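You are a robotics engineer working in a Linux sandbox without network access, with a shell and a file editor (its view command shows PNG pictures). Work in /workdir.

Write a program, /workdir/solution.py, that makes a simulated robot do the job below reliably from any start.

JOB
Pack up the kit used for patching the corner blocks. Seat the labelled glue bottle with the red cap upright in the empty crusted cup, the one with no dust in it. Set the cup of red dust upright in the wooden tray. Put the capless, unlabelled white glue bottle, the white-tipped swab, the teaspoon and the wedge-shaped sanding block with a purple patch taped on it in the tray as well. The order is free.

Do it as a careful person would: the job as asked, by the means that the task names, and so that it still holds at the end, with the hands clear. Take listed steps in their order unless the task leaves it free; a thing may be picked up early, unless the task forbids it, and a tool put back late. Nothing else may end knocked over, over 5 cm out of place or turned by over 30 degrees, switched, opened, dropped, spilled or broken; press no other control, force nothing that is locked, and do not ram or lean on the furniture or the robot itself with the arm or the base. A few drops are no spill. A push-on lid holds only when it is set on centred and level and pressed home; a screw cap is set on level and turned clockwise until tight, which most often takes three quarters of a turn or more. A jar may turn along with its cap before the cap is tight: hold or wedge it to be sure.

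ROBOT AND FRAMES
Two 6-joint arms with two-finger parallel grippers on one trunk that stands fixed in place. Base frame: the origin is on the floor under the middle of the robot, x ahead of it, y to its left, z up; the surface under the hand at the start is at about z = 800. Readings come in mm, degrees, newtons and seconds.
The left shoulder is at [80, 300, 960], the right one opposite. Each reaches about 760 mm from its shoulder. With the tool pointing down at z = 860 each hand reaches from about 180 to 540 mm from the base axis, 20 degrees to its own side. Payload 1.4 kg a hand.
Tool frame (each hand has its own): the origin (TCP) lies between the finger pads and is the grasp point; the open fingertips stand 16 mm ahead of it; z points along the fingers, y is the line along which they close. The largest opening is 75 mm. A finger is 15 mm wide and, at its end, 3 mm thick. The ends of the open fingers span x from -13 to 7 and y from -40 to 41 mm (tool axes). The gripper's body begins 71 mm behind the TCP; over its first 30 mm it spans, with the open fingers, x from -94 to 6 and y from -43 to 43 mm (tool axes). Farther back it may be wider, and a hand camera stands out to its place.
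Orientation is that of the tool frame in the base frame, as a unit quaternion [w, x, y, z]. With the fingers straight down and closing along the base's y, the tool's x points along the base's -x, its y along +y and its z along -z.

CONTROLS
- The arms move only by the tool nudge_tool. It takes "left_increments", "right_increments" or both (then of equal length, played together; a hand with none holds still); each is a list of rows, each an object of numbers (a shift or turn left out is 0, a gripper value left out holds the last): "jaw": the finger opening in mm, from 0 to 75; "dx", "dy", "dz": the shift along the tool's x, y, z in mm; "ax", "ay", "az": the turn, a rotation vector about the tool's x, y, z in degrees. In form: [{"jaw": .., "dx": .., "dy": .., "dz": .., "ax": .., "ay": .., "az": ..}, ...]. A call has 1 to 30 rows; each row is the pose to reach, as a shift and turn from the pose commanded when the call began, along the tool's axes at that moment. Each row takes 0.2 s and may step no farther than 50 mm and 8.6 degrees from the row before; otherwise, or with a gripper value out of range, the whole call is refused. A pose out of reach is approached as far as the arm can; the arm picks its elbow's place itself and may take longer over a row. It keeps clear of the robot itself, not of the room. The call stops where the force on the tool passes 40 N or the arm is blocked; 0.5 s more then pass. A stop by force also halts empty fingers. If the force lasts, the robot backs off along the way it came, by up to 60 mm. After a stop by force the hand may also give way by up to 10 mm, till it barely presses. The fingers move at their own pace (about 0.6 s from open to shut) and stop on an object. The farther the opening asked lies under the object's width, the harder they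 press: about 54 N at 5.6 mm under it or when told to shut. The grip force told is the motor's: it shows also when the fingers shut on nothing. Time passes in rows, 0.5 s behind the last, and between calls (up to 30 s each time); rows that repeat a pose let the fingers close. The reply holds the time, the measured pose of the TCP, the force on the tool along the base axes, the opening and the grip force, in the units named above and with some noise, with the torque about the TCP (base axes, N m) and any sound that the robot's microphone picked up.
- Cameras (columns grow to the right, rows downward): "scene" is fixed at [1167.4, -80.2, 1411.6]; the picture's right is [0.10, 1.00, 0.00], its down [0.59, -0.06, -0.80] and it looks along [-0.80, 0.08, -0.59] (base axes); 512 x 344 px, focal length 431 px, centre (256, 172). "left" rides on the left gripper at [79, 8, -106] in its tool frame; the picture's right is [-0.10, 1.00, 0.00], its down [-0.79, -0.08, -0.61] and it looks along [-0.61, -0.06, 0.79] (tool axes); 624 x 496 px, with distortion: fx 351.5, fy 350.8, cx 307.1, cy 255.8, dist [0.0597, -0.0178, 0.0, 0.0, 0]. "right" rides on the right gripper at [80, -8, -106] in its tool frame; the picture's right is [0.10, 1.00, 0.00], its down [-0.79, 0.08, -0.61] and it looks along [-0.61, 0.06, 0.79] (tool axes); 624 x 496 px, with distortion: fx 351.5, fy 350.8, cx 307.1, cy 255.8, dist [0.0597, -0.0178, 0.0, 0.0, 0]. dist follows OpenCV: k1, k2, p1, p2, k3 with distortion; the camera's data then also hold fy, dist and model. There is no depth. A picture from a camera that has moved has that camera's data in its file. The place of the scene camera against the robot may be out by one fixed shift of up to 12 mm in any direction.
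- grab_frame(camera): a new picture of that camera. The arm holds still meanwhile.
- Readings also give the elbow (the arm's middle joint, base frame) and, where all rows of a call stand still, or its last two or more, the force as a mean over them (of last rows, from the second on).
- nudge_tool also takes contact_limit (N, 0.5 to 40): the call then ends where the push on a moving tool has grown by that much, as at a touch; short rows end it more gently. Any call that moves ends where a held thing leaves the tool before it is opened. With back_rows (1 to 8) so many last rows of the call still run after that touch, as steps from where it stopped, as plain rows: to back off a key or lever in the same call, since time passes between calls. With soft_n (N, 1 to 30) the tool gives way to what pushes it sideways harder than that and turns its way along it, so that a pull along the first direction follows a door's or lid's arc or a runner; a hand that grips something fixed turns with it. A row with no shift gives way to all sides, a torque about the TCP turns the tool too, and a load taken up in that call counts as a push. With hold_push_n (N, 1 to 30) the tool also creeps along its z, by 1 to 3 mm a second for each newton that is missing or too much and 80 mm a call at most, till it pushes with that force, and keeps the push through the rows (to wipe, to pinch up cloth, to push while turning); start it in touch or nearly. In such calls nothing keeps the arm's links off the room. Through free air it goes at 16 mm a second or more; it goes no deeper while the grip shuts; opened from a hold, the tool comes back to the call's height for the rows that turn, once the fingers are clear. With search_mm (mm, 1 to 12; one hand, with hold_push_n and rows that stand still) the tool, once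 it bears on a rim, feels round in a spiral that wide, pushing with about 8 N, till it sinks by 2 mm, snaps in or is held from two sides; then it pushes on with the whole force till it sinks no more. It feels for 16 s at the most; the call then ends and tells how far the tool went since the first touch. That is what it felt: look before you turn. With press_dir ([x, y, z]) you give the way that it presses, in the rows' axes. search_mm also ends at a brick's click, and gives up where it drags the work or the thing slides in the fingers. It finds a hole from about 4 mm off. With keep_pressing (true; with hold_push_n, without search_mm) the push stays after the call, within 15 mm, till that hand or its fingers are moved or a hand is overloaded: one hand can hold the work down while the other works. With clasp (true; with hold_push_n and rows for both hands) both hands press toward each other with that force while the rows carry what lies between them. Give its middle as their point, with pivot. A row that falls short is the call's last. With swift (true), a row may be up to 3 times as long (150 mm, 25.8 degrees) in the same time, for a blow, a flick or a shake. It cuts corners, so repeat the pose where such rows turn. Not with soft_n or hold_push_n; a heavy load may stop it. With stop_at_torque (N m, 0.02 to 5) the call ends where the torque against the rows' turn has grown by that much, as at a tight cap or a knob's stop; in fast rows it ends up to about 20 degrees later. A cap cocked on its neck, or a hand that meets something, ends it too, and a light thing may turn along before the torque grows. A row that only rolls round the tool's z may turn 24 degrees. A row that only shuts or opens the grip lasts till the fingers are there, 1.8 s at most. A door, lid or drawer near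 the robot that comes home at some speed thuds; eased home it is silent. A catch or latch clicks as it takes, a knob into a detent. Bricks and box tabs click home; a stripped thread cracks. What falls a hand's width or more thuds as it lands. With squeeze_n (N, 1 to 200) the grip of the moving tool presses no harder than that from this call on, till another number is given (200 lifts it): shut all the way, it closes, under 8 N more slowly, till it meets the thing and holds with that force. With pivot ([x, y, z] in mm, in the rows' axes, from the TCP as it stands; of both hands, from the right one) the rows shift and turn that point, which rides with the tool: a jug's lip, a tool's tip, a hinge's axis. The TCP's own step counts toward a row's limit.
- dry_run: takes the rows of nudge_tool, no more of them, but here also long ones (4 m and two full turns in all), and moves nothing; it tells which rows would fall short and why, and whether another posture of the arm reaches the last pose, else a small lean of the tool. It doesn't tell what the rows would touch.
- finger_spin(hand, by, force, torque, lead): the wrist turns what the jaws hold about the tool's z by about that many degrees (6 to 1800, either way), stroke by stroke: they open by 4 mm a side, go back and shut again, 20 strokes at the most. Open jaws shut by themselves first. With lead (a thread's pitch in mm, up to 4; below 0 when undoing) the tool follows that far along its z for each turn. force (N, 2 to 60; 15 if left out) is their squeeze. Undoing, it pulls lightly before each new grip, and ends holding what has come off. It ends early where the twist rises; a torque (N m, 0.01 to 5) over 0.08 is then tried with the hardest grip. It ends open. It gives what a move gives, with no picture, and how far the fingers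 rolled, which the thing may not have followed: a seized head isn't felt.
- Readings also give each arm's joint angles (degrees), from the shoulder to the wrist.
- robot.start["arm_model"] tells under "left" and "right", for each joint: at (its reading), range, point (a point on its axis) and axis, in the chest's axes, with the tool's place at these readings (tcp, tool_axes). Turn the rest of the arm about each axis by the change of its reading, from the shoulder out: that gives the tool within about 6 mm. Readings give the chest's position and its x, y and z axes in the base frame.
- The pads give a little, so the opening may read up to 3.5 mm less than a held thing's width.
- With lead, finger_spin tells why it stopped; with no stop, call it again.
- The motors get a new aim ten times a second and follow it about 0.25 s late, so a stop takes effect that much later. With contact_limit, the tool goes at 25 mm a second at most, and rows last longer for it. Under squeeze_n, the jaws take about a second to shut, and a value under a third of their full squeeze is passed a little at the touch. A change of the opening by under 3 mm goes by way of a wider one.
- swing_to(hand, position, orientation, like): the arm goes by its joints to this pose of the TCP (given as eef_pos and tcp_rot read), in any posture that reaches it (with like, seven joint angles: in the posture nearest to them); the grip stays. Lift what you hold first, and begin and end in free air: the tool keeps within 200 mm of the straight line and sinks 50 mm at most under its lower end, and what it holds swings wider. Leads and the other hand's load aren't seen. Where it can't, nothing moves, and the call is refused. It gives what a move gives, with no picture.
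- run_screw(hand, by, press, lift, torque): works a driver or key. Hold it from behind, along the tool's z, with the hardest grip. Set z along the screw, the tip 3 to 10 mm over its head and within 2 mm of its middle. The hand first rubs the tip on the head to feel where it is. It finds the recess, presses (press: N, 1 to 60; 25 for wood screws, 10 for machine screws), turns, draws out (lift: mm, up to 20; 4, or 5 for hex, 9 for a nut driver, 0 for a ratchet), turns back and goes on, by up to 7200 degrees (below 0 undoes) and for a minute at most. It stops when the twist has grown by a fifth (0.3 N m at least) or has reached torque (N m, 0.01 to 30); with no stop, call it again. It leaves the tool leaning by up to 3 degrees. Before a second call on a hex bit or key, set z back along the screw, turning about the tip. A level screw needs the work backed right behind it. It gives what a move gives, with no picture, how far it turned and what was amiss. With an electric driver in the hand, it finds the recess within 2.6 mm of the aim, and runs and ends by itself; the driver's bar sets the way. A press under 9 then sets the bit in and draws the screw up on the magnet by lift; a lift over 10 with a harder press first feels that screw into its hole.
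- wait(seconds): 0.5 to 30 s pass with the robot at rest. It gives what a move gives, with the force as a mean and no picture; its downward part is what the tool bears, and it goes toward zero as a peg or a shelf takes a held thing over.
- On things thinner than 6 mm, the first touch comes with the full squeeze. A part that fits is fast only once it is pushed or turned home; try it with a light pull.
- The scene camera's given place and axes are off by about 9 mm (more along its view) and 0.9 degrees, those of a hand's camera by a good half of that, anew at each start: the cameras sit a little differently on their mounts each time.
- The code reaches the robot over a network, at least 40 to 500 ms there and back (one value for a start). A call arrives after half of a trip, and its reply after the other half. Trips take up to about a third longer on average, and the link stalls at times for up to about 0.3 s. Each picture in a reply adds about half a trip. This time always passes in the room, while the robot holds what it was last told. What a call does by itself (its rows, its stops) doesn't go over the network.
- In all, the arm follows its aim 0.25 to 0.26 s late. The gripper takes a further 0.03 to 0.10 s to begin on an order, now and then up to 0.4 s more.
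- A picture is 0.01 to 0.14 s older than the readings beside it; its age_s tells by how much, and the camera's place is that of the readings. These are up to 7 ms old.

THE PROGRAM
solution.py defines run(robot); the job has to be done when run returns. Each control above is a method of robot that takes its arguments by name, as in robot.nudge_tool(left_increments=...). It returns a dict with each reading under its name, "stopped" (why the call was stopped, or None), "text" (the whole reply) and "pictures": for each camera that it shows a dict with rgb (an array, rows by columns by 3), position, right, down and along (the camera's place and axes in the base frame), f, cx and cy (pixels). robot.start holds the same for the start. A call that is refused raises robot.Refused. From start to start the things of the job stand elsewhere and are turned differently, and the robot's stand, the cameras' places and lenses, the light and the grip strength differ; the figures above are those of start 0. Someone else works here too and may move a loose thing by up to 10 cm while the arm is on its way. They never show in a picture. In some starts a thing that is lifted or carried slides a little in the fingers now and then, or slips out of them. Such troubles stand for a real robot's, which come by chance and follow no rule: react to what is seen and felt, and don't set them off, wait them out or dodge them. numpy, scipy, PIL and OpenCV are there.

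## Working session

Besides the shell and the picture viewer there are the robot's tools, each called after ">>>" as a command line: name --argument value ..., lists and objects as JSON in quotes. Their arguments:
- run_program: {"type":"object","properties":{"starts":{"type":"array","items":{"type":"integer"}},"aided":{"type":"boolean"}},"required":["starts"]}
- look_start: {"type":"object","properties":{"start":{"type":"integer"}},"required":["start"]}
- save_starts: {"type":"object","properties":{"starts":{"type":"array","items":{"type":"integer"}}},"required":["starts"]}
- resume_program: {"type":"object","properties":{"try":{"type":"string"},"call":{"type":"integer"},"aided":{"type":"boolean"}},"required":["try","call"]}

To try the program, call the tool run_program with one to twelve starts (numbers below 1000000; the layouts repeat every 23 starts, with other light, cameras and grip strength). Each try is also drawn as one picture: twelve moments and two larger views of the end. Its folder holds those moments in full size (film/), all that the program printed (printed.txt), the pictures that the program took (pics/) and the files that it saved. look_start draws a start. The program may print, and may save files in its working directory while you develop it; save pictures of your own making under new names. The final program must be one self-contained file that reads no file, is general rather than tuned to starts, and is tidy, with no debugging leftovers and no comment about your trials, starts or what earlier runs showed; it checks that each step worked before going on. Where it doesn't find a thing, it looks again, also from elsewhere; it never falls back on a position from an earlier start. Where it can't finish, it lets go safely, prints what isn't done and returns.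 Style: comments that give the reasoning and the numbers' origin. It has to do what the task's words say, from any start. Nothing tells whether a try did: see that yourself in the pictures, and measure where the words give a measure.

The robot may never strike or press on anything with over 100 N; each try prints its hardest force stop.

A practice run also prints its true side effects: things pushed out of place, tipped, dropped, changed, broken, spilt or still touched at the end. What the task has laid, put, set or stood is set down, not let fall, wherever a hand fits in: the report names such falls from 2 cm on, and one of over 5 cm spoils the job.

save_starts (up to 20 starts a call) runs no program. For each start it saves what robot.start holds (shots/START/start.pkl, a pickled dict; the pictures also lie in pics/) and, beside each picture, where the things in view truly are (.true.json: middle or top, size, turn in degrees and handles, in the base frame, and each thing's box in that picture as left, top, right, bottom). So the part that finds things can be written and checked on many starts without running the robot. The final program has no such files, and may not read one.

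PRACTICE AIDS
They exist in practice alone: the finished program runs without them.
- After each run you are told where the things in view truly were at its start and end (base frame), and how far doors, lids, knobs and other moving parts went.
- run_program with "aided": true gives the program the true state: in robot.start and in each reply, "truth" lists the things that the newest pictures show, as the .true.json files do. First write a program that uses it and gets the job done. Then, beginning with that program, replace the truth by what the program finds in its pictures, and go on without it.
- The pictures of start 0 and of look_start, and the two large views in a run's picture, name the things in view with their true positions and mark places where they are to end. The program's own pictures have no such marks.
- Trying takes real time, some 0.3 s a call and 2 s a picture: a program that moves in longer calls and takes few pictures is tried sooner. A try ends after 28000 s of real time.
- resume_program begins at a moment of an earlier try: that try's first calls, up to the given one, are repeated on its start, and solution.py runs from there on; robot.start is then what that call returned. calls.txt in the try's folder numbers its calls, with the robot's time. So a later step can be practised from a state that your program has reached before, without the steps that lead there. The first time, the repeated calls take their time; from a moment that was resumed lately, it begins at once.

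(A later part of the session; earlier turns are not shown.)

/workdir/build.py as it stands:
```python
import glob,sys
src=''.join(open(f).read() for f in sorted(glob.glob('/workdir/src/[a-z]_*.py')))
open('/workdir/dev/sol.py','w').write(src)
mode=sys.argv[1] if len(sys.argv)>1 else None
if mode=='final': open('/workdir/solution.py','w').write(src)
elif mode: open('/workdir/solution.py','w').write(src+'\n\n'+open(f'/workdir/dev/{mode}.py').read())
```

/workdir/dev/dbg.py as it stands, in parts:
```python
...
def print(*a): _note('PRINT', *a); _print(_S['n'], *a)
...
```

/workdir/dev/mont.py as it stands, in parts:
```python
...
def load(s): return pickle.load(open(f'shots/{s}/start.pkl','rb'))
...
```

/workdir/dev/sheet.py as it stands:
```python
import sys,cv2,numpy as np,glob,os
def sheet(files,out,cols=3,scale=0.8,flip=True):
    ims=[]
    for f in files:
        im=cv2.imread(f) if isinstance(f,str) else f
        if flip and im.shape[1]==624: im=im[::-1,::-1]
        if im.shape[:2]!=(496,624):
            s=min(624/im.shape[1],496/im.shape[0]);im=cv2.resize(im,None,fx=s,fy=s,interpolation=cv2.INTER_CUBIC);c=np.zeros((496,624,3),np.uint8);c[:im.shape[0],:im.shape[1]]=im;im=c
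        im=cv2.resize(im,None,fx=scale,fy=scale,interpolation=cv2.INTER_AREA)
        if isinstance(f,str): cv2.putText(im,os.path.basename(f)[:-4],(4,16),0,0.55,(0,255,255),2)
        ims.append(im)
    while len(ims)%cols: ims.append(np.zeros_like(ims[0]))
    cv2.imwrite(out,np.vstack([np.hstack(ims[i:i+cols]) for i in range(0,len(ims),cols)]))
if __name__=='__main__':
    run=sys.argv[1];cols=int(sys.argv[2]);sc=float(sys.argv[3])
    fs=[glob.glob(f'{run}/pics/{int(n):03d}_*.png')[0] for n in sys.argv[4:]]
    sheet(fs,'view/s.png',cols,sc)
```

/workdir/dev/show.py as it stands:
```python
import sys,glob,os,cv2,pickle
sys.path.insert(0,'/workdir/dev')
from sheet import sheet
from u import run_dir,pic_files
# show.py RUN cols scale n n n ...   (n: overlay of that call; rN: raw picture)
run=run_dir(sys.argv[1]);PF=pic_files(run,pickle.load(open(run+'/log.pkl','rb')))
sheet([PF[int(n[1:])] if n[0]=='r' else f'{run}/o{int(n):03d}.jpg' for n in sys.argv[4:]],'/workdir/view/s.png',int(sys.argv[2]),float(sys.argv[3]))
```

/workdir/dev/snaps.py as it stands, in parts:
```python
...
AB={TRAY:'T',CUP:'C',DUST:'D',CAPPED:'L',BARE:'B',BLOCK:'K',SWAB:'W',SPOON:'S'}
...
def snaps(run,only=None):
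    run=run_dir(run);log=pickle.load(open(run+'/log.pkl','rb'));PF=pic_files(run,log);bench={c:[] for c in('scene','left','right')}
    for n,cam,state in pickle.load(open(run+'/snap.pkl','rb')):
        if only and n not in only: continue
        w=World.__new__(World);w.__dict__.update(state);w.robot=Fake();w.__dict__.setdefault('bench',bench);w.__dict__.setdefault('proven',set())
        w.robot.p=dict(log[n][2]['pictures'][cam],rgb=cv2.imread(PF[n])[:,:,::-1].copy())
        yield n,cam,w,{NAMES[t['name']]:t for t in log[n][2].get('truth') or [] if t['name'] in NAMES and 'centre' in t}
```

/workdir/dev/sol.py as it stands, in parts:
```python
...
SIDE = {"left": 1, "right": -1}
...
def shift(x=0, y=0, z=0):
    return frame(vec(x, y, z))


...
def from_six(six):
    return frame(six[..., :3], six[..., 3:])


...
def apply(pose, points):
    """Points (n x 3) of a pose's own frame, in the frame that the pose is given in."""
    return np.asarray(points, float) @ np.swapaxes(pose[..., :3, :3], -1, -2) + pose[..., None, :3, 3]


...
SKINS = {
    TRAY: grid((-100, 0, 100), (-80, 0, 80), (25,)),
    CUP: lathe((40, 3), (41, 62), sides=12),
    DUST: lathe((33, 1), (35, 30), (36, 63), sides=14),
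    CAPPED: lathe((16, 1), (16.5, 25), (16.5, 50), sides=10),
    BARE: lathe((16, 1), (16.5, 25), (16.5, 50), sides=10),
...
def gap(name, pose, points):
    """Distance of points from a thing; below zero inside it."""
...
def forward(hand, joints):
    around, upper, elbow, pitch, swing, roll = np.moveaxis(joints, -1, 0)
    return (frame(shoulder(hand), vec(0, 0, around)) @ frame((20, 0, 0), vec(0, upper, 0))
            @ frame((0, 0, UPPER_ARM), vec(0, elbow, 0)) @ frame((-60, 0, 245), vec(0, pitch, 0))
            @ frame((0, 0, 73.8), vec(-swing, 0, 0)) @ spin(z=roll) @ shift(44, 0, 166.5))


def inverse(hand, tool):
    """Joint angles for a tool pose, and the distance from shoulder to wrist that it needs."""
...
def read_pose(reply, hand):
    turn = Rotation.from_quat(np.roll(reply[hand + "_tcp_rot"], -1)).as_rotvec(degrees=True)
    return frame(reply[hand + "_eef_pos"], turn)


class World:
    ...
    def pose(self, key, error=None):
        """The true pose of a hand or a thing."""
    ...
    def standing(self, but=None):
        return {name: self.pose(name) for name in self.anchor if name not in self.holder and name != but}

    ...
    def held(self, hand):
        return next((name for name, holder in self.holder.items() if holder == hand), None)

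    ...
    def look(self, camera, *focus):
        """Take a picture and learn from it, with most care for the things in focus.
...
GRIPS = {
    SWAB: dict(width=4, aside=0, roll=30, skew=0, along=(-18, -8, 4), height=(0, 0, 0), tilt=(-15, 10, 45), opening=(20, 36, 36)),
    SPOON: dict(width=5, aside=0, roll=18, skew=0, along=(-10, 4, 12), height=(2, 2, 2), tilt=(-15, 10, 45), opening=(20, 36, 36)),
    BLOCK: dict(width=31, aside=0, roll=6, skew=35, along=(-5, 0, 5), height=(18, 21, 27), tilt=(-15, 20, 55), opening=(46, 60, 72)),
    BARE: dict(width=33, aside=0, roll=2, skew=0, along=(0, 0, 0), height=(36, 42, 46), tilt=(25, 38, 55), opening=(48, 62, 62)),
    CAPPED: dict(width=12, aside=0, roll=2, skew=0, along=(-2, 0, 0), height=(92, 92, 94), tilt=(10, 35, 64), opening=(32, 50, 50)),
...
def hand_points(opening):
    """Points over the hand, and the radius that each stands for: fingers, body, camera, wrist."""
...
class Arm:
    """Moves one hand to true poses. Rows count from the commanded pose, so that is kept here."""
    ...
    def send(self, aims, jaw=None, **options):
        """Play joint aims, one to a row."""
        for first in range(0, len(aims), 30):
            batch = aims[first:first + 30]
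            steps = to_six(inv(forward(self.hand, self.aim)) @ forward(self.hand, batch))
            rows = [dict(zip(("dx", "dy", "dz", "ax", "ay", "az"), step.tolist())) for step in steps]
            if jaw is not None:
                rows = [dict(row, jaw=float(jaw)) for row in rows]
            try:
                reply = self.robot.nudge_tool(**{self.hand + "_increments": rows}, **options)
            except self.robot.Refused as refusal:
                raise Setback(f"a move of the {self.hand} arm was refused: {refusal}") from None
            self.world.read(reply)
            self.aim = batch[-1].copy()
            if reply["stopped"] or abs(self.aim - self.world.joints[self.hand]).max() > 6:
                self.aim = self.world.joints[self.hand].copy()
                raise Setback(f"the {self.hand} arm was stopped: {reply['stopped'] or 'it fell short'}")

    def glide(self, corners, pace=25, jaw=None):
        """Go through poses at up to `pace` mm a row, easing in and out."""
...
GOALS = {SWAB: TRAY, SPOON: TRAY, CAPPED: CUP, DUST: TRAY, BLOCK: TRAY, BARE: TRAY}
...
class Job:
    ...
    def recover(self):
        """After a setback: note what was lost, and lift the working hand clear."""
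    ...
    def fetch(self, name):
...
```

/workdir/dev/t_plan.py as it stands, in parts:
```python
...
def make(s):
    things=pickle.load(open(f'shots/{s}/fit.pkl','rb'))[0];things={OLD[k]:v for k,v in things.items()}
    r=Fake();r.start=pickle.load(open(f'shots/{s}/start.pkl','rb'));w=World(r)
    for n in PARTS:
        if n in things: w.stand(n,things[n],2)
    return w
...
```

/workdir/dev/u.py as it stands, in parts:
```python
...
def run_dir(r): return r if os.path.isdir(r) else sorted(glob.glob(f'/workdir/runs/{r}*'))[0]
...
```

View /workdir/view/s.png

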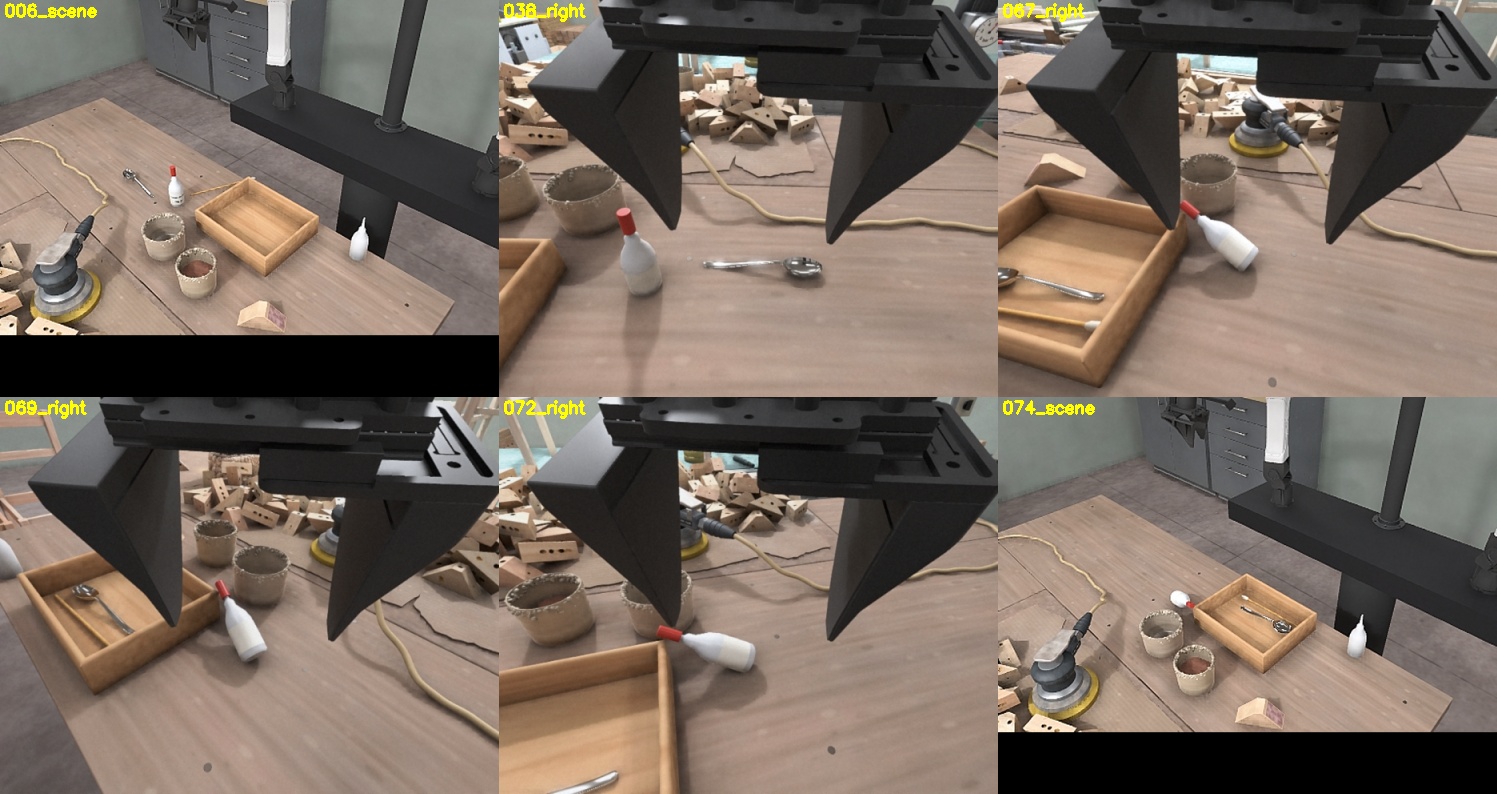

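```bash
cd /workdir && cat dev/snaps.py dev/u.py | head -80; sed -n 36,44p runs/010_start24/calls.txt | cut -c1-200
```

```text
from u import *
import copy
AB={TRAY:'T',CUP:'C',DUST:'D',CAPPED:'L',BARE:'B',BLOCK:'K',SWAB:'W',SPOON:'S'}
class Fake:
    def grab_frame(s,camera): return {'pictures':{camera:s.p}}
def snaps(run,only=None):
    run=run_dir(run);log=pickle.load(open(run+'/log.pkl','rb'));PF=pic_files(run,log);bench={c:[] for c in('scene','left','right')}
    for n,cam,state in pickle.load(open(run+'/snap.pkl','rb')):
        if only and n not in only: continue
        w=World.__new__(World);w.__dict__.update(state);w.robot=Fake();w.__dict__.setdefault('bench',bench);w.__dict__.setdefault('proven',set())
        w.robot.p=dict(log[n][2]['pictures'][cam],rgb=cv2.imread(PF[n])[:,:,::-1].copy())
        yield n,cam,w,{NAMES[t['name']]:t for t in log[n][2].get('truth') or [] if t['name'] in NAMES and 'centre' in t}
import sys,os; sys.path.insert(0,'/workdir/dev'); os.environ['OMP_NUM_THREADS']=os.environ['OPENBLAS_NUM_THREADS']='1'
import pickle,glob,json,time,cv2,numpy as np
cv2.setNumThreads(1)
np.set_printoptions(suppress=True,linewidth=200,precision=2)
from sol import *
import sol
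NAMES={'wooden tray':TRAY,'bottle cup':CUP,'red dust cup':DUST,'labelled thin-glue bottle':CAPPED,'bare thin-glue bottle':BARE,'taped sanding block':BLOCK,'glue swab':SWAB,'teaspoon':SPOON}
OLD={'tray':TRAY,'empty cup':CUP,'dust cup':DUST,'capped bottle':CAPPED,'bare bottle':BARE,'block':BLOCK,'swab':SWAB,'spoon':SPOON}
def fits(pattern):
    for f in sorted(glob.glob(pattern),key=lambda s:(len(s),s)):
        things,res=pickle.load(open(f,'rb'));things={OLD[k]:v for k,v in things.items()}
        for r in res:
            p=dict(r['p']);p['rgb']=cv2.imread(r['f'].replace('../',''))[:,:,::-1].copy()
            yield things,r,p
def bench_points(things):
    t=things[TRAY][:3,3];return grid(np.arange(-90,200,12)+t[0],np.arange(-450,330,15)+t[1],[800])
def draw(view,rgb,things,scale=1,col=(0,255,0),im=None,parts=None):
    if im is None: im=cv2.resize(rgb[:,:,::-1].copy(),None,fx=scale,fy=scale,interpolation=cv2.INTER_CUBIC)
    for n,T in things.items():
        o=Outline(view,n,T,parts,spacing=4)
        for u in (view.pixels(o.points,T)+.5)*scale-.5: cv2.circle(im,(int(u[0]*16),int(u[1]*16)),12,col,-1,cv2.LINE_AA,4)
    return im
def run_dir(r): return r if os.path.isdir(r) else sorted(glob.glob(f'/workdir/runs/{r}*'))[0]
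def pic_files(run,log):
    fs=[f for f in sorted(glob.glob(f'{run}/pics/*.png'),key=lambda f:int(os.path.basename(f).split('_')[0])) if '/000_' not in f]
    return dict(zip([i for i,l in enumerate(log) if l[0]=='grab_frame'],fs))
36 103.2 s grab_frame
37 108.7 s nudge_tool
38 110.8 s nudge_tool
39 111.0 s grab_frame
40 119.7 s nudge_tool
41 124.9 s nudge_tool
42 125.2 s grab_frame
43 130.3 s nudge_tool
44 130.6 s grab_frame
```

```bash
cd /workdir && cat > dev/t_carry.py <<'E'
from snaps import *
run=sys.argv[1];n0=int(sys.argv[2]);calls=[int(a) for a in sys.argv[3].split(',')];hand=sys.argv[4]
log=pickle.load(open(run_dir(run)+'/log.pkl','rb'))
st=[x for x in snaps(run,[n0])][0];w=st[2];w.look(st[1],w.held(hand)) if w.held(hand) else None
name=w.held(hand);print(name,{k:v[:3,3].round() for k,v in w.standing().items()})
cur=read_pose(log[calls[0]-1][2],hand) if hand+'_eef_pos' in log[calls[0]-1][2] else forward(hand,w.joints[hand])
for c in calls:
    k=log[c][1];rows=k[hand+'_increments']
    for r in rows:
        T=cur@from_six(np.array([r[a] for a in('dx','dy','dz','ax','ay','az')]));w.joints[hand]=inverse(hand,T)[0]
        tool=w.pose(hand);pts,rad=hand_points(w.opening[hand]);P=apply(tool,pts)
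        g={AB[o]:(round(float((gap(o,p,P)-rad).min())),round(float(gap(o,p,apply(w.pose(name),SKINS[name])).min())) if name else 0) for o,p in w.standing().items()}
        print(c,tool[:3,3].round(),{a:b for a,b in g.items() if min(b)<40})
    cur=T; print(log[c][2][hand+'_force'],log[c][2][hand+'_eef_pos'],log[c][2]['text'][-200:].replace('\n',' | '))
E
python3 dev/t_carry.py 010_start24 39 40,41 right
```

```text
teaspoon {'tray': array([468., -30., 800.]), 'empty cup': array([ 634., -131.,  800.]), 'dust cup': array([651.,  -8., 800.]), 'labelled bottle': array([ 529., -229.,  800.]), 'capless bottle': array([382., 171., 800.]), 'sanding block': array([625., 133., 800.]), 'swab': array([416., -30., 808.])}
40 [ 539. -340.  843.] {'L': (18, 26)}
40 [ 529. -336.  847.] {'L': (19, 21)}
40 [ 518. -332.  851.] {'L': (24, 19)}
40 [ 507. -328.  855.] {'L': (32, 22)}
40 [ 496. -324.  859.] {'L': (42, 29)}
40 [ 485. -320.  863.] {'L': (54, 39)}
40 [ 473. -316.  867.] {}
40 [ 461. -312.  871.] {}
40 [ 462. -307.  874.] {}
40 [ 462. -301.  869.] {}
40 [ 463. -296.  870.] {}
40 [ 464. -291.  871.] {}
40 [ 465. -285.  872.] {'L': (37, 64)}
40 [ 466. -279.  873.] {'L': (35, 61)}
40 [ 467. -272.  875.] {'L': (35, 56)}
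40 [ 468. -266.  876.] {'L': (37, 47)}
40 [ 468. -259.  877.] {'L': (36, 38)}
40 [ 469. -252.  879.] {'L': (29, 28)}
40 [ 470. -244.  880.] {'L': (24, 20)}
40 [ 470. -237.  882.] {'L': (16, 13)}
40 [ 470. -229.  883.] {'L': (12, 2)}
40 [ 471. -221.  885.] {'L': (14, -5)}
40 [ 471. -213.  887.] {'L': (16, 3)}
40 [ 471. -205.  888.] {'L': (19, 0)}
40 [ 470. -197.  890.] {'L': (20, 7)}
40 [ 470. -189.  891.] {'L': (25, 17)}
40 [ 469. -181.  893.] {'L': (35, 29)}
40 [ 468. -173.  895.] {'T': (44, 35)}
40 [ 467. -164.  896.] {'T': (39, 33)}
40 [ 466. -156.  898.] {'T': (36, 34)}
[-7.3, -1.9, -2.2] [471.6, -157.7, 904.0]  | right_elbow: [251.0, -231.9, 1150.0] | right joints allow a turn about the tool's z of: [110.0, -120.0] | chest position: [0.1, 0.1, 960.0] | chest axes: [[1.0, 0.0, 0.0], [0.0, 1.0, 0.0], [0.0, 0.0, 1.0]]
41 [ 465. -148.  900.] {'T': (35, 36)}
41 [ 464. -140.  901.] {'T': (35, 37)}
41 [ 462. -133.  903.] {'T': (36, 39)}
41 [ 461. -125.  904.] {'T': (38, 41)}
41 [ 459. -118.  906.] {'T': (39, 42)}
41 [ 457. -111.  907.] {}
41 [ 455. -104.  909.] {}
41 [453. -97. 910.] {}
41 [451. -91. 911.] {}
41 [450. -84. 912.] {}
41 [448. -78. 914.] {}
41 [446. -73. 915.] {}
41 [444. -67. 916.] {}
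41 [442. -62. 917.] {}
41 [440. -57. 918.] {}
41 [438. -52. 919.] {}
41 [437. -46. 913.] {}
41 [436. -40. 904.] {}
41 [436. -34. 897.] {'T': (50, 39)}
41 [436. -28. 889.] {'T': (46, 36)}
41 [436. -22. 882.] {'T': (43, 26)}
41 [436. -16. 875.] {'T': (40, 17)}
[-6.2, -5.0, -0.5] [440.8, -19.5, 884.7] ] | right_elbow: [230.1, -159.0, 1130.9] | right joints allow a turn about the tool's z of: [180.0, -60.0] | chest position: [0.1, 0.1, 960.0] | chest axes: [[1.0, 0.0, 0.0], [0.0, 1.0, 0.0], [0.0, 0.0, 1.0]]
```

```bash
cd /workdir && grep -n -B8 -A3 "left the tool" runs/009_start0/notes.txt | cut -c1-170 | head -30
```

```text
44- 32   glide r [ 468. -135.  844.] err [-1.5 -0.4 -2.1] lag [-0.2  0.7  0.1 -0.1  0.3 -0.2] Fz 1.8 op 34.6
45- 33 look r corr 1.3 0.1 T0.68/8 L0.67/3 S0.61/6
46- 34   glide r [ 476. -134.  819.] err [ 0.8  0.2 -0.5] lag [-0.2  0.5 -0.2 -0.5  0.2 -0.2] Fz 0.7 op 34.6
47- 35 look r corr 0.6 0.0 T0.69/8 L0.57/3 S0.62/6
48- 36   grip 0 -> 4.9 28.1
49- 37   glide r [ 454. -136.  889.] err [ 0.  -0.7 -1.2] lag [ 0.3 -0.9 -0.3  0.1 -0.3  0.3] Fz -1.8 op 4.9
50- 38 look r corr 0.3 0.2 T0.71/8 D0.53/10 L0.63/3 S*0.66/8(dz-1 tilt 1 vs 1)
51- 38 REST r teaspoon 0.2 roll=-11 pitch=-0 turn=34 over=-1 rise=68 retreat=16 u=-22 v=11
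52: 39    !! stopped in row 10 (right hand): the held thing left the tool; the commanded pose is now the measured one heard: thud / stopped in row 10 (right hand): the he
53: 39 PRINT Setback: the right arm was stopped: stopped in row 10 (right hand): the held thing left the tool; the commanded pose is now the measured one.
54- 39   stand teaspoon [ 468. -101.  800.]
55- 40   grip 11 -> 10.8 0.2
56- 41   glide r [ 451. -109.  970.] err [0.2 0.  0.7] lag [-0.2 -0.6 -0.5  0.4  0.2 -0.5] Fz -1.2 op 10.8
```

```bash
cd /workdir && python3 dev/t_carry.py 009_start0 38 39 right | head -16; python3 dev/show.py 009_start0 2 0.8 r35 r38
```

```text
teaspoon {'tray': array([526.,  15., 800.]), 'empty cup': array([693., -87., 800.]), 'dust cup': array([756.,  79., 800.]), 'labelled bottle': array([ 603., -254.,  800.]), 'capless bottle': array([511., 186., 800.]), 'sanding block': array([607., 227., 800.]), 'swab': array([477.,  23., 808.])}
39 [ 454. -133.  895.] {'T': (48, 36)}
39 [ 455. -129.  899.] {'T': (48, 36)}
39 [ 457. -125.  907.] {}
39 [ 459. -120.  907.] {'T': (48, 39)}
39 [ 461. -115.  906.] {'T': (45, 39)}
39 [ 463. -109.  906.] {'T': (42, 38)}
39 [ 465. -103.  906.] {'T': (40, 38)}
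39 [467. -97. 905.] {'T': (38, 38)}
39 [470. -90. 905.] {'T': (37, 38)}
39 [472. -82. 904.] {'T': (37, 38)}
39 [474. -74. 904.] {'T': (37, 38)}
39 [476. -66. 904.] {'T': (38, 38)}
39 [478. -58. 903.] {'T': (41, 37)}
39 [480. -50. 903.] {'T': (44, 37)}
39 [481. -41. 902.] {'T': (45, 37)}
```

View /workdir/view/s.png

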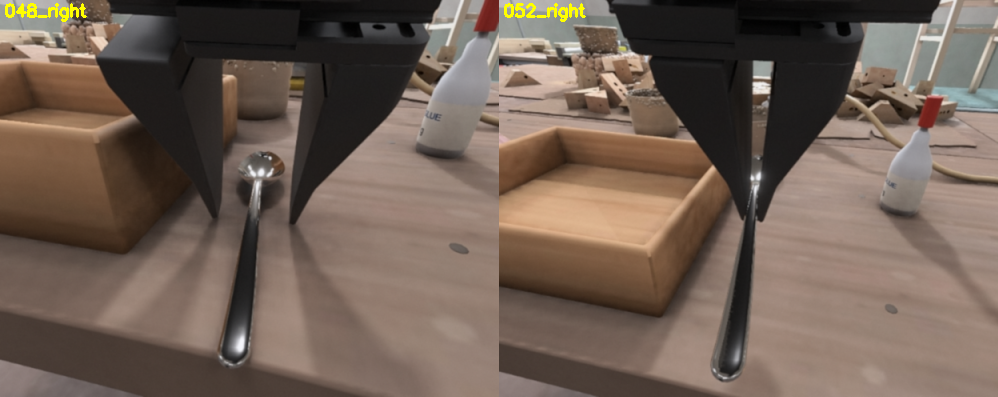

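```bash
cd /workdir && cat dev/held.py; for r in 008 009 010; do python3 dev/held.py $r; done 2>&1 | cut -c1-200 | head -130
```

```text
# true pose of each held thing in the hand's (read) frame, look by look
from snaps import *
for run in sys.argv[1:]:
  for run in sorted(glob.glob(f'runs/{run}*')):
    log=pickle.load(open(run+'/log.pkl','rb'));out={}
    for n,cam,st in pickle.load(open(run+'/snap.pkl','rb')):
        for name,h in st['holder'].items():
            t=[t for t in log[n][2].get('truth') or [] if NAMES.get(t['name'])==name and 'centre' in t]
            if t and cam==h:
                T=forward(h,st['joints'][h]);out.setdefault(AB[name],[]).append('%d:(%.0f,%.0f,%.0f)t%d'%(n,*apply(inv(T),[t[0]['centre']])[0],t[0]['tilt']))
    print(run[5:])
    for k,v in out.items(): print('  ',k,' '.join(v))
008_start12
   W 19:(-6,2,18)t3 21:(-4,1,21)t1 23:(-5,2,21)t2
   S 40:(-0,-1,12)t8 43:(-2,1,14)t7 45:(-1,2,13)t11
   L 62:(28,2,20)t1 64:(29,-1,22)t1 66:(28,-1,21)t1
   K 94:(-2,2,5)t0 97:(1,1,3)t4 99:(2,2,3)t2 102:(1,1,4)t3 104:(1,-1,3)t5 106:(1,0,4)t5 109:(2,2,3)t2 111:(-0,-1,4)t5 113:(1,-0,3)t5
   B 133:(-10,-2,-11)t1 135:(-11,3,-11)t6 137:(-11,1,-12)t12
   D 154:(21,31,23)t2 156:(22,33,21)t0 158:(21,33,21)t1
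008_start17
   W 17:(-1,-5,16)t13 19:(4,-4,14)t6 21:(2,-2,15)t6
   S 38:(3,-2,15)t1 40:(8,-3,13)t10 42:(8,-3,14)t11
   L 59:(23,1,32)t1 61:(21,-4,33)t0 63:(21,-5,33)t1
   K 81:(1,-2,-1)t1 83:(5,0,-1)t2 85:(7,0,-1)t2 87:(6,-1,-0)t3 90:(7,1,-1)t2 92:(7,1,-1)t2 94:(8,1,-1)t4 97:(6,1,-1)t4 99:(6,-1,-0)t4 101:(7,1,-1)t2 104:(6,2,-0)t4 106:(5,-2,-1)t3 108:(7,1,-1)t3
   B 127:(-8,0,-11)t0 129:(-10,5,-7)t6 131:(-9,3,-7)t10
   D 148:(25,33,22)t2 150:(26,30,21)t1 152:(27,32,20)t1
008_start5
   W 17:(-16,-3,18)t24 19:(-16,-4,21)t31 21:(-14,-4,20)t31
   L 74:(19,-2,25)t1 76:(17,-4,29)t1 78:(18,-3,28)t1
   B 105:(-14,-3,-17)t0 107:(-9,-5,-14)t9 109:(-8,-6,-13)t12
   D 126:(19,27,17)t2 128:(14,25,17)t3 130:(15,25,17)t1
008_start9
   W 17:(-7,-0,16)t14 20:(-1,-3,16)t6 22:(-0,-3,16)t7
   L 75:(26,-0,30)t2 77:(25,-1,31)t1 79:(25,-1,31)t2
   K 98:(1,2,2)t2 100:(2,-1,4)t1 102:(1,-3,3)t2 104:(2,-1,3)t3 107:(2,-1,3)t3 109:(2,-4,3)t3 111:(2,-4,4)t3 114:(2,-1,3)t3 116:(2,-1,3)t3 118:(1,-4,4)t3 121:(1,-1,3)t3 123:(2,-2,3)t3 125:(2,-2,4)t3
   B 144:(-15,-1,-12)t1 146:(-13,-0,-9)t6 148:(-13,0,-10)t6
   D 165:(20,30,18)t3 167:(19,31,18)t1 169:(17,30,19)t1
009_start0
   W 17:(-10,0,18)t10 19:(-11,1,19)t11 21:(-10,1,18)t10
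   S 38:(7,1,7)t1
   L 181:(32,-1,18)t1 183:(33,-1,18)t2 185:(32,1,18)t3
   D 204:(32,-34,22)t4 206:(26,-28,26)t6 208:(24,-29,26)t3
   K 225:(0,-1,6)t1 227:(5,-0,3)t4 229:(6,1,4)t3
   B 246:(-6,-0,-3)t1 248:(-7,2,-2)t9 250:(-6,0,-2)t12
009_start18
   W 17:(-5,-7,24)t2 19:(4,-0,18)t8 21:(3,0,18)t7
   S 39:(2,2,16)t5 42:(8,0,15)t1 44:(7,-0,15)t2
   L 61:(36,-2,32)t1 63:(38,-4,32)t1 65:(36,-4,32)t1
   D 84:(34,35,22)t1 86:(34,35,23)t3 88:(33,35,24)t3
   K 105:(3,-1,5)t1 107:(6,-1,4)t0 109:(3,-2,4)t3
   B 126:(-1,-1,3)t1 128:(-2,3,6)t3 130:(-1,3,5)t3 133:(-0,0,5)t5 135:(-0,3,5)t4
009_start2
   W 17:(-7,-4,23)t18 20:(-3,-3,22)t14 22:(-3,-1,23)t14
   S 39:(6,1,15)t1 41:(10,-3,15)t11 43:(10,-2,15)t11
   L 60:(41,-0,25)t1 62:(39,-4,25)t2 64:(40,-1,25)t3
   D 83:(25,32,18)t2 85:(25,29,17)t1 87:(25,30,17)t1
   K 104:(1,2,3)t1 106:(3,-2,2)t1 108:(2,-3,3)t2
   B 125:(-9,-1,-8)t1 127:(-9,1,-5)t1 129:(-7,0,-4)t4 132:(-7,-2,-5)t8 134:(-7,-1,-5)t9 137:(-7,-2,-6)t9 139:(-7,-2,-5)t11 142:(-8,-2,-6)t13 144:(-7,-1,-5)t12
009_start22
   W 23:(-6,4,11)t3 25:(-8,2,22)t5 27:(-8,2,24)t4
   S 44:(-7,1,7)t14 47:(-12,4,12)t8 49:(-16,3,8)t5
   L 66:(21,7,14)t1 68:(23,6,13)t3 70:(23,7,12)t3
   D 89:(23,-31,24)t2 91:(21,-28,24)t1 93:(22,-30,23)t1
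   K 110:(4,3,5)t1 112:(4,2,4)t1 114:(3,1,5)t4
   B 131:(-12,1,-11)t0 133:(-12,2,-10)t6 135:(-11,0,-10)t8
009_start5
   W 23:(-16,-3,19)t22 25:(-16,-5,22)t31 27:(-15,-4,21)t30
   S 44:(-0,-1,8)t7 46:(-5,-4,14)t8 48:(-4,-4,13)t9 51:(-7,-4,13)t17 53:(-7,-2,13)t14
   L 70:(17,-3,25)t0 72:(16,-1,29)t1 74:(17,-2,27)t0
   D 93:(15,-36,14)t3 95:(18,-39,15)t0 97:(18,-40,15)t0
   K 114:(1,0,0)t1 116:(-2,-5,3)t1 118:(-2,-4,4)t2
   B 135:(-12,-2,-15)t1 137:(-9,-3,-12)t9 139:(-8,-4,-13)t10
009_start9
   W 17:(-13,-0,17)t16 20:(-6,-3,18)t8 22:(-6,-2,20)t9
   S 39:(3,-0,10)t2 41:(5,-3,11)t2 43:(5,-3,10)t1
   L 60:(25,-1,31)t0 62:(24,-1,32)t1 64:(24,-1,31)t0
   D 83:(19,-33,17)t2 85:(23,-33,19)t4 87:(23,-33,18)t5
   K 104:(3,2,1)t1 106:(3,-1,2)t3 108:(2,-3,2)t1
   B 125:(-12,-0,-14)t0 127:(-10,1,-11)t2 129:(-9,-1,-12)t6
010_start0
   W 17:(-7,0,18)t1 19:(-7,2,18)t3 21:(-8,1,19)t3
   S 43:(6,-0,10)t2 45:(7,2,10)t11 47:(6,2,11)t11
   L 64:(33,2,18)t2 66:(35,-1,18)t0 68:(34,-1,18)t1
   D 87:(34,-33,23)t2 89:(28,-28,26)t9 91:(30,-29,26)t0
   K 108:(-4,-1,5)t0 110:(2,1,7)t3 112:(2,2,6)t3
   B 129:(-6,-1,-3)t0 131:(-7,2,-4)t2 133:(-6,2,-4)t4
010_start2
   W 17:(-4,-4,24)t6 20:(2,-3,21)t13 22:(2,-1,22)t14
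   S 39:(4,1,14)t12 41:(8,-4,15)t21 43:(9,-3,14)t20
   L 60:(40,-1,26)t1 62:(50,-5,32)t0 64:(50,-2,32)t4
   D 83:(22,31,15)t1 85:(23,30,14)t1 87:(23,30,13)t0
   K 104:(-1,3,2)t1 106:(-1,-2,1)t3 108:(-3,-3,1)t3
   B 125:(-8,2,-7)t1 127:(-7,1,-7)t2 129:(-5,-1,-8)t2 132:(-7,1,-4)t21 134:(-5,1,-3)t15
010_start24
   W 17:(-7,-1,16)t21 20:(-9,-3,17)t27 22:(-9,-2,18)t27
   S 39:(-0,-0,8)t15 42:(-0,-1,11)t11 44:(0,0,11)t10
   D 226:(28,-22,32)t3 228:(23,-21,35)t2 230:(23,-22,33)t1
   K 252:(7,0,10)t2 254:(9,5,4)t4 256:(8,5,3)t4
   B 276:(-8,6,-4)t1 278:(-14,8,-1)t2 280:(-14,9,-2)t2
010_start26
   W 19:(-7,2,15)t2 21:(-11,-1,18)t5 23:(-10,-1,18)t5
   S 40:(-5,0,12)t1 42:(-7,-1,13)t3 44:(-7,-0,13)t4
   L 61:(26,-0,26)t1 63:(26,-2,26)t0 65:(27,-1,26)t0
   D 84:(26,-29,25)t2 86:(24,-22,30)t2 88:(24,-25,29)t1
   K 105:(0,-1,3)t0 107:(8,4,2)t0 109:(8,4,1)t1
   B 126:(-7,1,-4)t1 128:(-12,6,-2)t1 130:(-11,5,-3)t1
010_start27
   W 17:(-5,-1,16)t12 19:(-5,-0,20)t19 21:(-5,-0,20)t19
   S 38:(-2,-1,10)t5 40:(-2,0,13)t4 42:(-3,2,13)t4
   L 59:(22,0,25)t1 61:(22,1,26)t0 63:(23,-0,26)t1
   D 82:(31,-31,26)t2 84:(25,-25,25)t2 86:(26,-25,23)t0
   K 103:(-2,-1,7)t0 105:(1,5,6)t1 107:(2,5,5)t1
   B 124:(-8,0,-7)t1 126:(-11,4,-6)t1 128:(-11,3,-6)t1
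010_start29
   W 17:(-9,4,12)t10 19:(-17,-1,19)t5 21:(-18,1,19)t5
   S 38:(-3,-5,7)t11 40:(-14,1,12)t13 42:(-15,1,12)t13
   L 59:(23,2,18)t2 61:(23,2,18)t0 63:(24,2,18)t0
   D 82:(22,-30,22)t2 84:(22,-28,24)t4 86:(22,-28,24)t4
   K 103:(11,3,30)t1 118:(-1,3,3)t2 121:(1,3,3)t1 123:(1,3,3)t1
   B 140:(-6,3,-9)t1 142:(-7,3,-7)t1 144:(-8,4,-7)t1 147:(-7,2,-8)t18 149:(-8,2,-8)t17
010_start30
   W 17:(-7,1,15)t50 20:(-8,-1,18)t44 22:(-10,1,19)t45
   S 39:(-3,0,10)t12 41:(-5,0,11)t15 43:(-5,-0,11)t15
   L 60:(24,2,20)t1 62:(24,2,21)t1 64:(24,1,21)t0
   D 83:(22,-29,25)t3 85:(22,-29,25)t1 87:(22,-30,24)t2
   K 104:(4,2,3)t1 106:(5,1,2)t2 108:(4,1,2)t1
   B 125:(-8,-1,-6)t0 127:(-9,2,-7)t1 129:(-9,1,-7)t1
010_start31
   W 17:(-7,-1,18)t14 20:(2,3,15)t8 22:(1,2,14)t8
   S 39:(-0,2,12)t1 41:(5,3,10)t2 43:(6,3,10)t2 46:(5,4,14)t21 48:(6,4,13)t22
   L 65:(33,1,26)t1 67:(33,-1,26)t0 69:(33,-0,26)t0
   D 88:(25,-30,23)t1 90:(24,-28,24)t1 92:(23,-28,24)t0
   K 109:(0,2,13)t1 111:(3,4,11)t1 113:(1,2,11)t2
   B 130:(-7,-0,-7)t0 132:(-7,2,-8)t2 134:(-6,1,-7)t3
```

```bash
cd /workdir && grep -h "B\*\|RELOCATE" runs/010_start2/notes.txt runs/010_start27/notes.txt runs/010_start29/notes.txt runs/010_start26/notes.txt | cut -c1-150; python3 dev/show.py 010_start2 3 0.8 125 127 129 r125 r127 r129
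```

```text
 62   RELOCATE labelled bottle
125 look l corr 0.1 0.0 B*0.41/13(dz-2 tilt 1 vs 1)
127 look l corr 2.4 0.4 T0.69/9 C0.58/13 D0.64/9 L0.59/14 B*0.35/12(dz-3 tilt 1 vs 2) K0.79/9
129   RELOCATE capless bottle
129 look l corr 0.4 0.4 T0.62/9 C0.58/13 B*0.45/24(dz9 tilt 21 vs 2) K0.67/10
132   RELOCATE capless bottle
132 look l corr 2.6 0.7 T0.72/9 C0.62/13 D0.53/9 B*0.54/15(dz1 tilt 6 vs 21) K0.53/9 W0.69/7 S0.64/7
134 look l corr 0.7 0.2 T0.69/9 D0.60/9 B*0.44/14(dz0 tilt 1 vs 15) W0.68/7 S0.63/7
139   RELOCATE capless bottle
 61   RELOCATE dust cup
107   RELOCATE sanding block
124 look l corr 0.1 0.0 B*0.48/4(dz-1 tilt 1 vs 1)
126 look l corr 1.8 0.5 T0.70/5 C0.60/7 D0.63/6 B*0.36/6(dz-3 tilt 1 vs 1) K0.77/7
128   RELOCATE capless bottle
128 look l corr 1.1 0.2 T0.68/5 C0.59/7 D0.62/7 B*0.47/14(dz6 tilt 17 vs 1) K0.56/6
103   RELOCATE sanding block
128   RELOCATE sanding block
140 look l corr 0.3 0.1 C0.57/15 L0.58/14 B*0.38/10(dz-2 tilt 0 vs 1)
142 look l corr 1.7 0.4 T0.68/12 C0.59/15 D0.63/13 B*0.37/13(dz-3 tilt 2 vs 1) K0.46/12
144   RELOCATE capless bottle
144 look l corr 1.3 0.2 T0.72/12 C0.61/15 D0.58/13 B*0.43/6(dz5 tilt 20 vs 1) K0.41/12
147   RELOCATE sanding block
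147 look l corr 1.5 0.3 T0.66/12 C0.61/15 D0.62/13 B*0.46/9(dz9 tilt 3 vs 18) K0.62/11
149 look l corr 0.9 0.3 T0.69/12 C0.58/15 D0.60/13 B*0.44/9(dz9 tilt 3 vs 17) K0.59/11
157   RELOCATE sanding block
126 look l corr 0.0 0.0 B*0.45/10(dz-0 tilt 1 vs 1)
128 look l corr 1.6 0.5 T0.69/10 C0.58/14 D0.58/11 B*0.41/11(dz-3 tilt 1 vs 1) K0.75/10
130 look l corr 0.5 0.3 T0.71/10 C0.61/14 D0.57/11 B*0.34/11(dz-4 tilt 1 vs 1) K0.53/10
```

View /workdir/view/s.png

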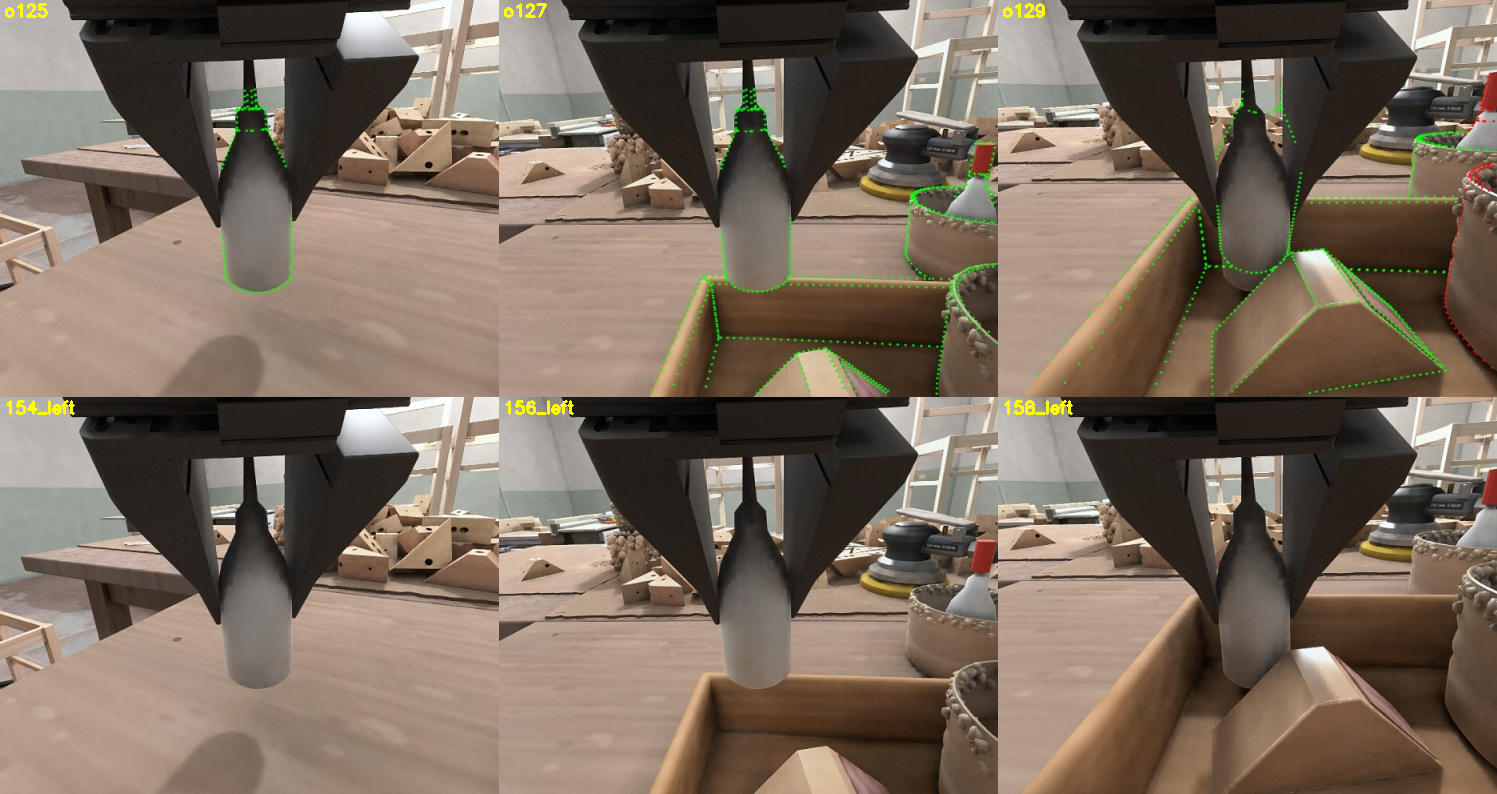

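```bash
cd /workdir && cat dev/t_plan.py; nproc; cat dev/t_look.py
```

```text
from u import *
AB={TRAY:'T',CUP:'C',DUST:'D',CAPPED:'L',BARE:'B',BLOCK:'K',SWAB:'W',SPOON:'S'};BA={v:k for k,v in AB.items()}
class Fake: pass
def make(s):
    things=pickle.load(open(f'shots/{s}/fit.pkl','rb'))[0];things={OLD[k]:v for k,v in things.items()}
    r=Fake();r.start=pickle.load(open(f'shots/{s}/start.pkl','rb'));w=World(r)
    for n in PARTS:
        if n in things: w.stand(n,things[n],2)
    return w
def job(x):
    s,order,code=x;exec(code,vars(sol))
    w=make(s);out='%2d '%s;C=[]
    for k in order:
        n=BA[k];h='right' if k in 'WSL' else 'left'
        if n not in w.anchor: out+=AB[n]+' -- ';C.append(np.nan);continue
        c,v=plan_pick(w,h,n);g=grip_pose(w,h,n,v);P=rest_pose(w,h,n,g,v);rc=rest_cost(w,h,n,g,v)
        if k not in 'WSL': out+='%s %4.1f/%4.1f t%2.0f (%3.0f,%3.0f,%3.0f) | '%(AB[n],c,rc,v['tilt'],v['u'],v['v'],v['turn'])
        w.stand(n,P,2);C.append(c)
    return out,C
if __name__=='__main__':
    from multiprocessing import Pool
    order=sys.argv[1];code=sys.argv[2] if len(sys.argv)>2 else ''
    R=Pool(2).map(job,[(s,order,code) for s in range(23)]);print('\n'.join(r[0] for r in R if np.nanmax(r[1])>2.5));C=np.array([r[1] for r in R]);print(order,np.nanmedian(C,0),np.nanmax(C,0))
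2
# t_look.py RUN n focus... : replay one look verbosely
from snaps import *
BA={v:k for k,v in AB.items()}
def verbose():
    f0,r0,m0,a0=World.follow,World.roam,sol.measure,World.absorb
    def follow(w,v,c,k,*a,**kw):
        r=f0(w,v,c,k,*a,**kw)
        if k in AB:
            o=Outline(v,k,r[1]);print('  follow',AB[k],'%.2f'%r[0],'share %.2f n %d'%(o.share,len(o.points)),'e %.2f c %.2f'%(o.edge_fit(r[1]),o.colour_fit(r[1])) if o.usable else '',to_six(inv(w.pose(k))@r[1]))
        return r
    def roam(w,v,c,k,*a):
        r=r0(w,v,c,k,*a);print('  roam  ',AB[k],'%.2f'%r[0],to_six(inv(w.pose(k))@r[1]));return r
    def absorb(w,v,c,k,p,parts=None):
        fit=m0(v,k,p,w.doubt(v,c,k)+np.eye(6),parts)
        if fit is not None:
            pose,rows,val=fit;e,s=w.relative(c,k,inv(v.pose)@pose);R=rows@s;su=val-rows@e;chi=su@inv(R@w.cover@R.T+np.eye(6))@su
        r=a0(w,v,c,k,p,parts);print('  absorb',AB.get(k,k),r,'none' if fit is None else 'chi %.0f'%chi,'' if fit is None else -e);return r
    World.follow,World.roam,World.absorb=follow,roam,absorb
if __name__=='__main__':
  verbose();ims=[]
  for spec in sys.argv[1:]:
    run,n,foc=spec.split(':')
    for n,cam,w,tr in snaps(run,[int(n)]):
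        print(spec);sc=w.look(cam,*[BA[c] for c in foc]);print({AB[k]:round(float(s),2) for k,s in sc.items()})
        v=w.snap(cam);im=draw(v,w.robot.p['rgb'],{k:w.pose(k) for k in w.anchor});im=cv2.copyMakeBorder(im,0,496-im.shape[0],0,624-im.shape[1],0);ims.append(im[::-1,::-1] if cam!='scene' else im)
  while len(ims)%2: ims.append(ims[0]*0)
  cv2.imwrite('view/s.png',np.vstack([np.hstack(ims[i:i+2]) for i in range(0,len(ims),2)]))
```

```bash
cd /workdir && cp -r src /tmp/src_010 && cat > dev/t_dry.py <<'E'
# kinematic dry run of the whole job on the 23 layouts: least true gap along every move
from t_plan import *
import sol
class Robot:
    class Refused(Exception): pass
def job(x):
    s,code=x;exec(code,vars(sol));t0=time.time()
    w=make(s);J=Job.__new__(Job);J.world=w;J.arms={h:Arm(None,w,h) for h in SIDE};J.parked=set();J.origin={};J.lost=set()
    w.proven=set(w.anchor);w.look=lambda cam,*f:{n:1. for n in w.anchor};rec=[];st={'tag':'','rows':0}
    def send(arm,aims,jaw=None,**k):
        h=arm.hand;name=w.held(h);st['rows']+=len(aims)
        if jaw is not None: w.opening[h]=max(jaw,GRIPS[st['name']]['width']) if jaw==0 else jaw
        path=np.vstack([w.joints[h],aims]);path=np.array([a+(b-a)*t for a,b in zip(path,path[1:]) for t in(.33,.66,1)])
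        if st['tag']=='travel':
            tools=forward(h,path);pts,rad=hand_points(w.opening[h]);P=apply(tools,pts);best=(99,)
            for o,p in w.standing().items():
                g=(gap(o,p,P)-rad).min(-1)
                if name: g=np.minimum(g,gap(o,p,apply(tools@w.anchor[name],SKINS[name])).min(-1))
                best=min(best,(round(float(g.min())),AB[o],AB.get(name,'-'),round(float(min(g[0],g[-1]))),h[0]))
            rec.append(best)
        arm.aim=aims[-1].copy();w.joints[h]=aims[-1].copy()
    Arm.send=send
    if not hasattr(Arm,'t0'): Arm.t0=Arm.travel
    def travel(a,*x,**k):
        st['tag']='travel';a.t0(*x,**k);st['tag']=''
    Arm.travel=travel
    for h,arm in J.arms.items(): arm.glide([shift(z=90)@w.pose(h)])
    for n in GOALS:
        st['name']=n
        if n in w.anchor:
            try: J.fetch(n)
            except Setback as e: rec.append((-99,str(e)));J.recover()
    return s,sorted(rec)[:3],st['rows'],round(time.time()-t0)
if __name__=='__main__':
    from multiprocessing import Pool
    for r in Pool(2).map(job,[(s,sys.argv[1] if len(sys.argv)>1 else '') for s in range(23)]): print(*r)
E
python3 build.py && python3 dev/t_dry.py
```

```text
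0 [(8, 'D', 'K', 8, 'l'), (9, 'C', 'L', 17, 'r'), (11, 'T', 'W', 20, 'r')] 648 13
1 [(9, 'D', 'K', 9, 'l'), (13, 'L', 'S', 32, 'r'), (16, 'C', 'L', 18, 'r')] 703 7
2 [(8, 'D', 'K', 8, 'l'), (13, 'T', 'B', 22, 'l'), (16, 'C', 'L', 20, 'r')] 677 9
3 [(13, 'T', 'W', 22, 'r'), (14, 'C', 'L', 18, 'r'), (14, 'T', 'B', 22, 'l')] 660 8
4 [(9, 'D', 'K', 9, 'l'), (11, 'L', 'S', 55, 'r'), (14, 'C', 'L', 18, 'r')] 674 7
5 [(12, 'D', 'K', 12, 'l'), (15, 'C', 'L', 18, 'r'), (16, 'T', 'B', 21, 'l')] 672 7
6 [(11, 'D', 'K', 11, 'l'), (14, 'C', 'L', 18, 'r'), (17, 'B', 'D', 17, 'l')] 684 9
7 [(10, 'D', 'K', 10, 'l'), (14, 'T', 'S', 22, 'r'), (15, 'T', '-', 15, 'r')] 682 7
8 [(10, 'D', 'K', 10, 'l'), (12, 'C', 'L', 19, 'r'), (13, 'T', 'B', 21, 'l')] 672 8
9 [(10, 'C', 'L', 20, 'r'), (10, 'D', 'K', 10, 'l'), (14, 'T', 'B', 20, 'l')] 708 7
10 [(10, 'C', 'L', 18, 'r'), (12, 'D', 'K', 12, 'l'), (14, 'T', 'B', 26, 'l')] 683 8
11 [(10, 'C', 'L', 17, 'r'), (11, 'D', 'K', 11, 'l'), (12, 'T', 'W', 22, 'r')] 660 8
12 [(10, 'D', 'K', 10, 'l'), (11, 'C', 'L', 19, 'r'), (15, 'L', 'W', 45, 'r')] 714 9
13 [(7, 'D', 'K', 7, 'l'), (11, 'C', 'L', 19, 'r'), (13, 'T', 'D', 20, 'l')] 670 9
14 [(8, 'D', 'K', 8, 'l'), (13, 'T', 'D', 14, 'l'), (15, 'T', 'W', 21, 'r')] 637 9
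15 [(6, 'L', 'S', 76, 'r'), (8, 'D', 'K', 8, 'l'), (12, 'C', 'L', 18, 'r')] 700 10
16 [(7, 'D', 'K', 7, 'l'), (14, 'C', 'L', 17, 'r'), (18, 'T', 'D', 20, 'l')] 657 8
17 [(12, 'D', 'K', 12, 'l'), (12, 'T', 'S', 24, 'r'), (13, 'C', 'L', 17, 'r')] 668 9
18 [(8, 'D', 'K', 8, 'l'), (14, 'C', 'L', 18, 'r'), (14, 'T', '-', 14, 'r')] 667 13
19 [(9, 'B', 'K', 19, 'l'), (14, 'C', 'L', 19, 'r'), (14, 'T', 'B', 19, 'l')] 694 9
20 [(13, 'D', 'K', 13, 'l'), (14, 'L', 'S', 43, 'r'), (14, 'T', 'W', 22, 'r')] 691 8
21 [(14, 'C', 'L', 17, 'r'), (15, 'D', 'K', 15, 'l'), (18, 'T', 'W', 21, 'r')] 690 8
22 [(10, 'C', 'L', 18, 'r'), (12, 'D', 'K', 12, 'l'), (12, 'L', 'S', 80, 'r')] 673 8
```

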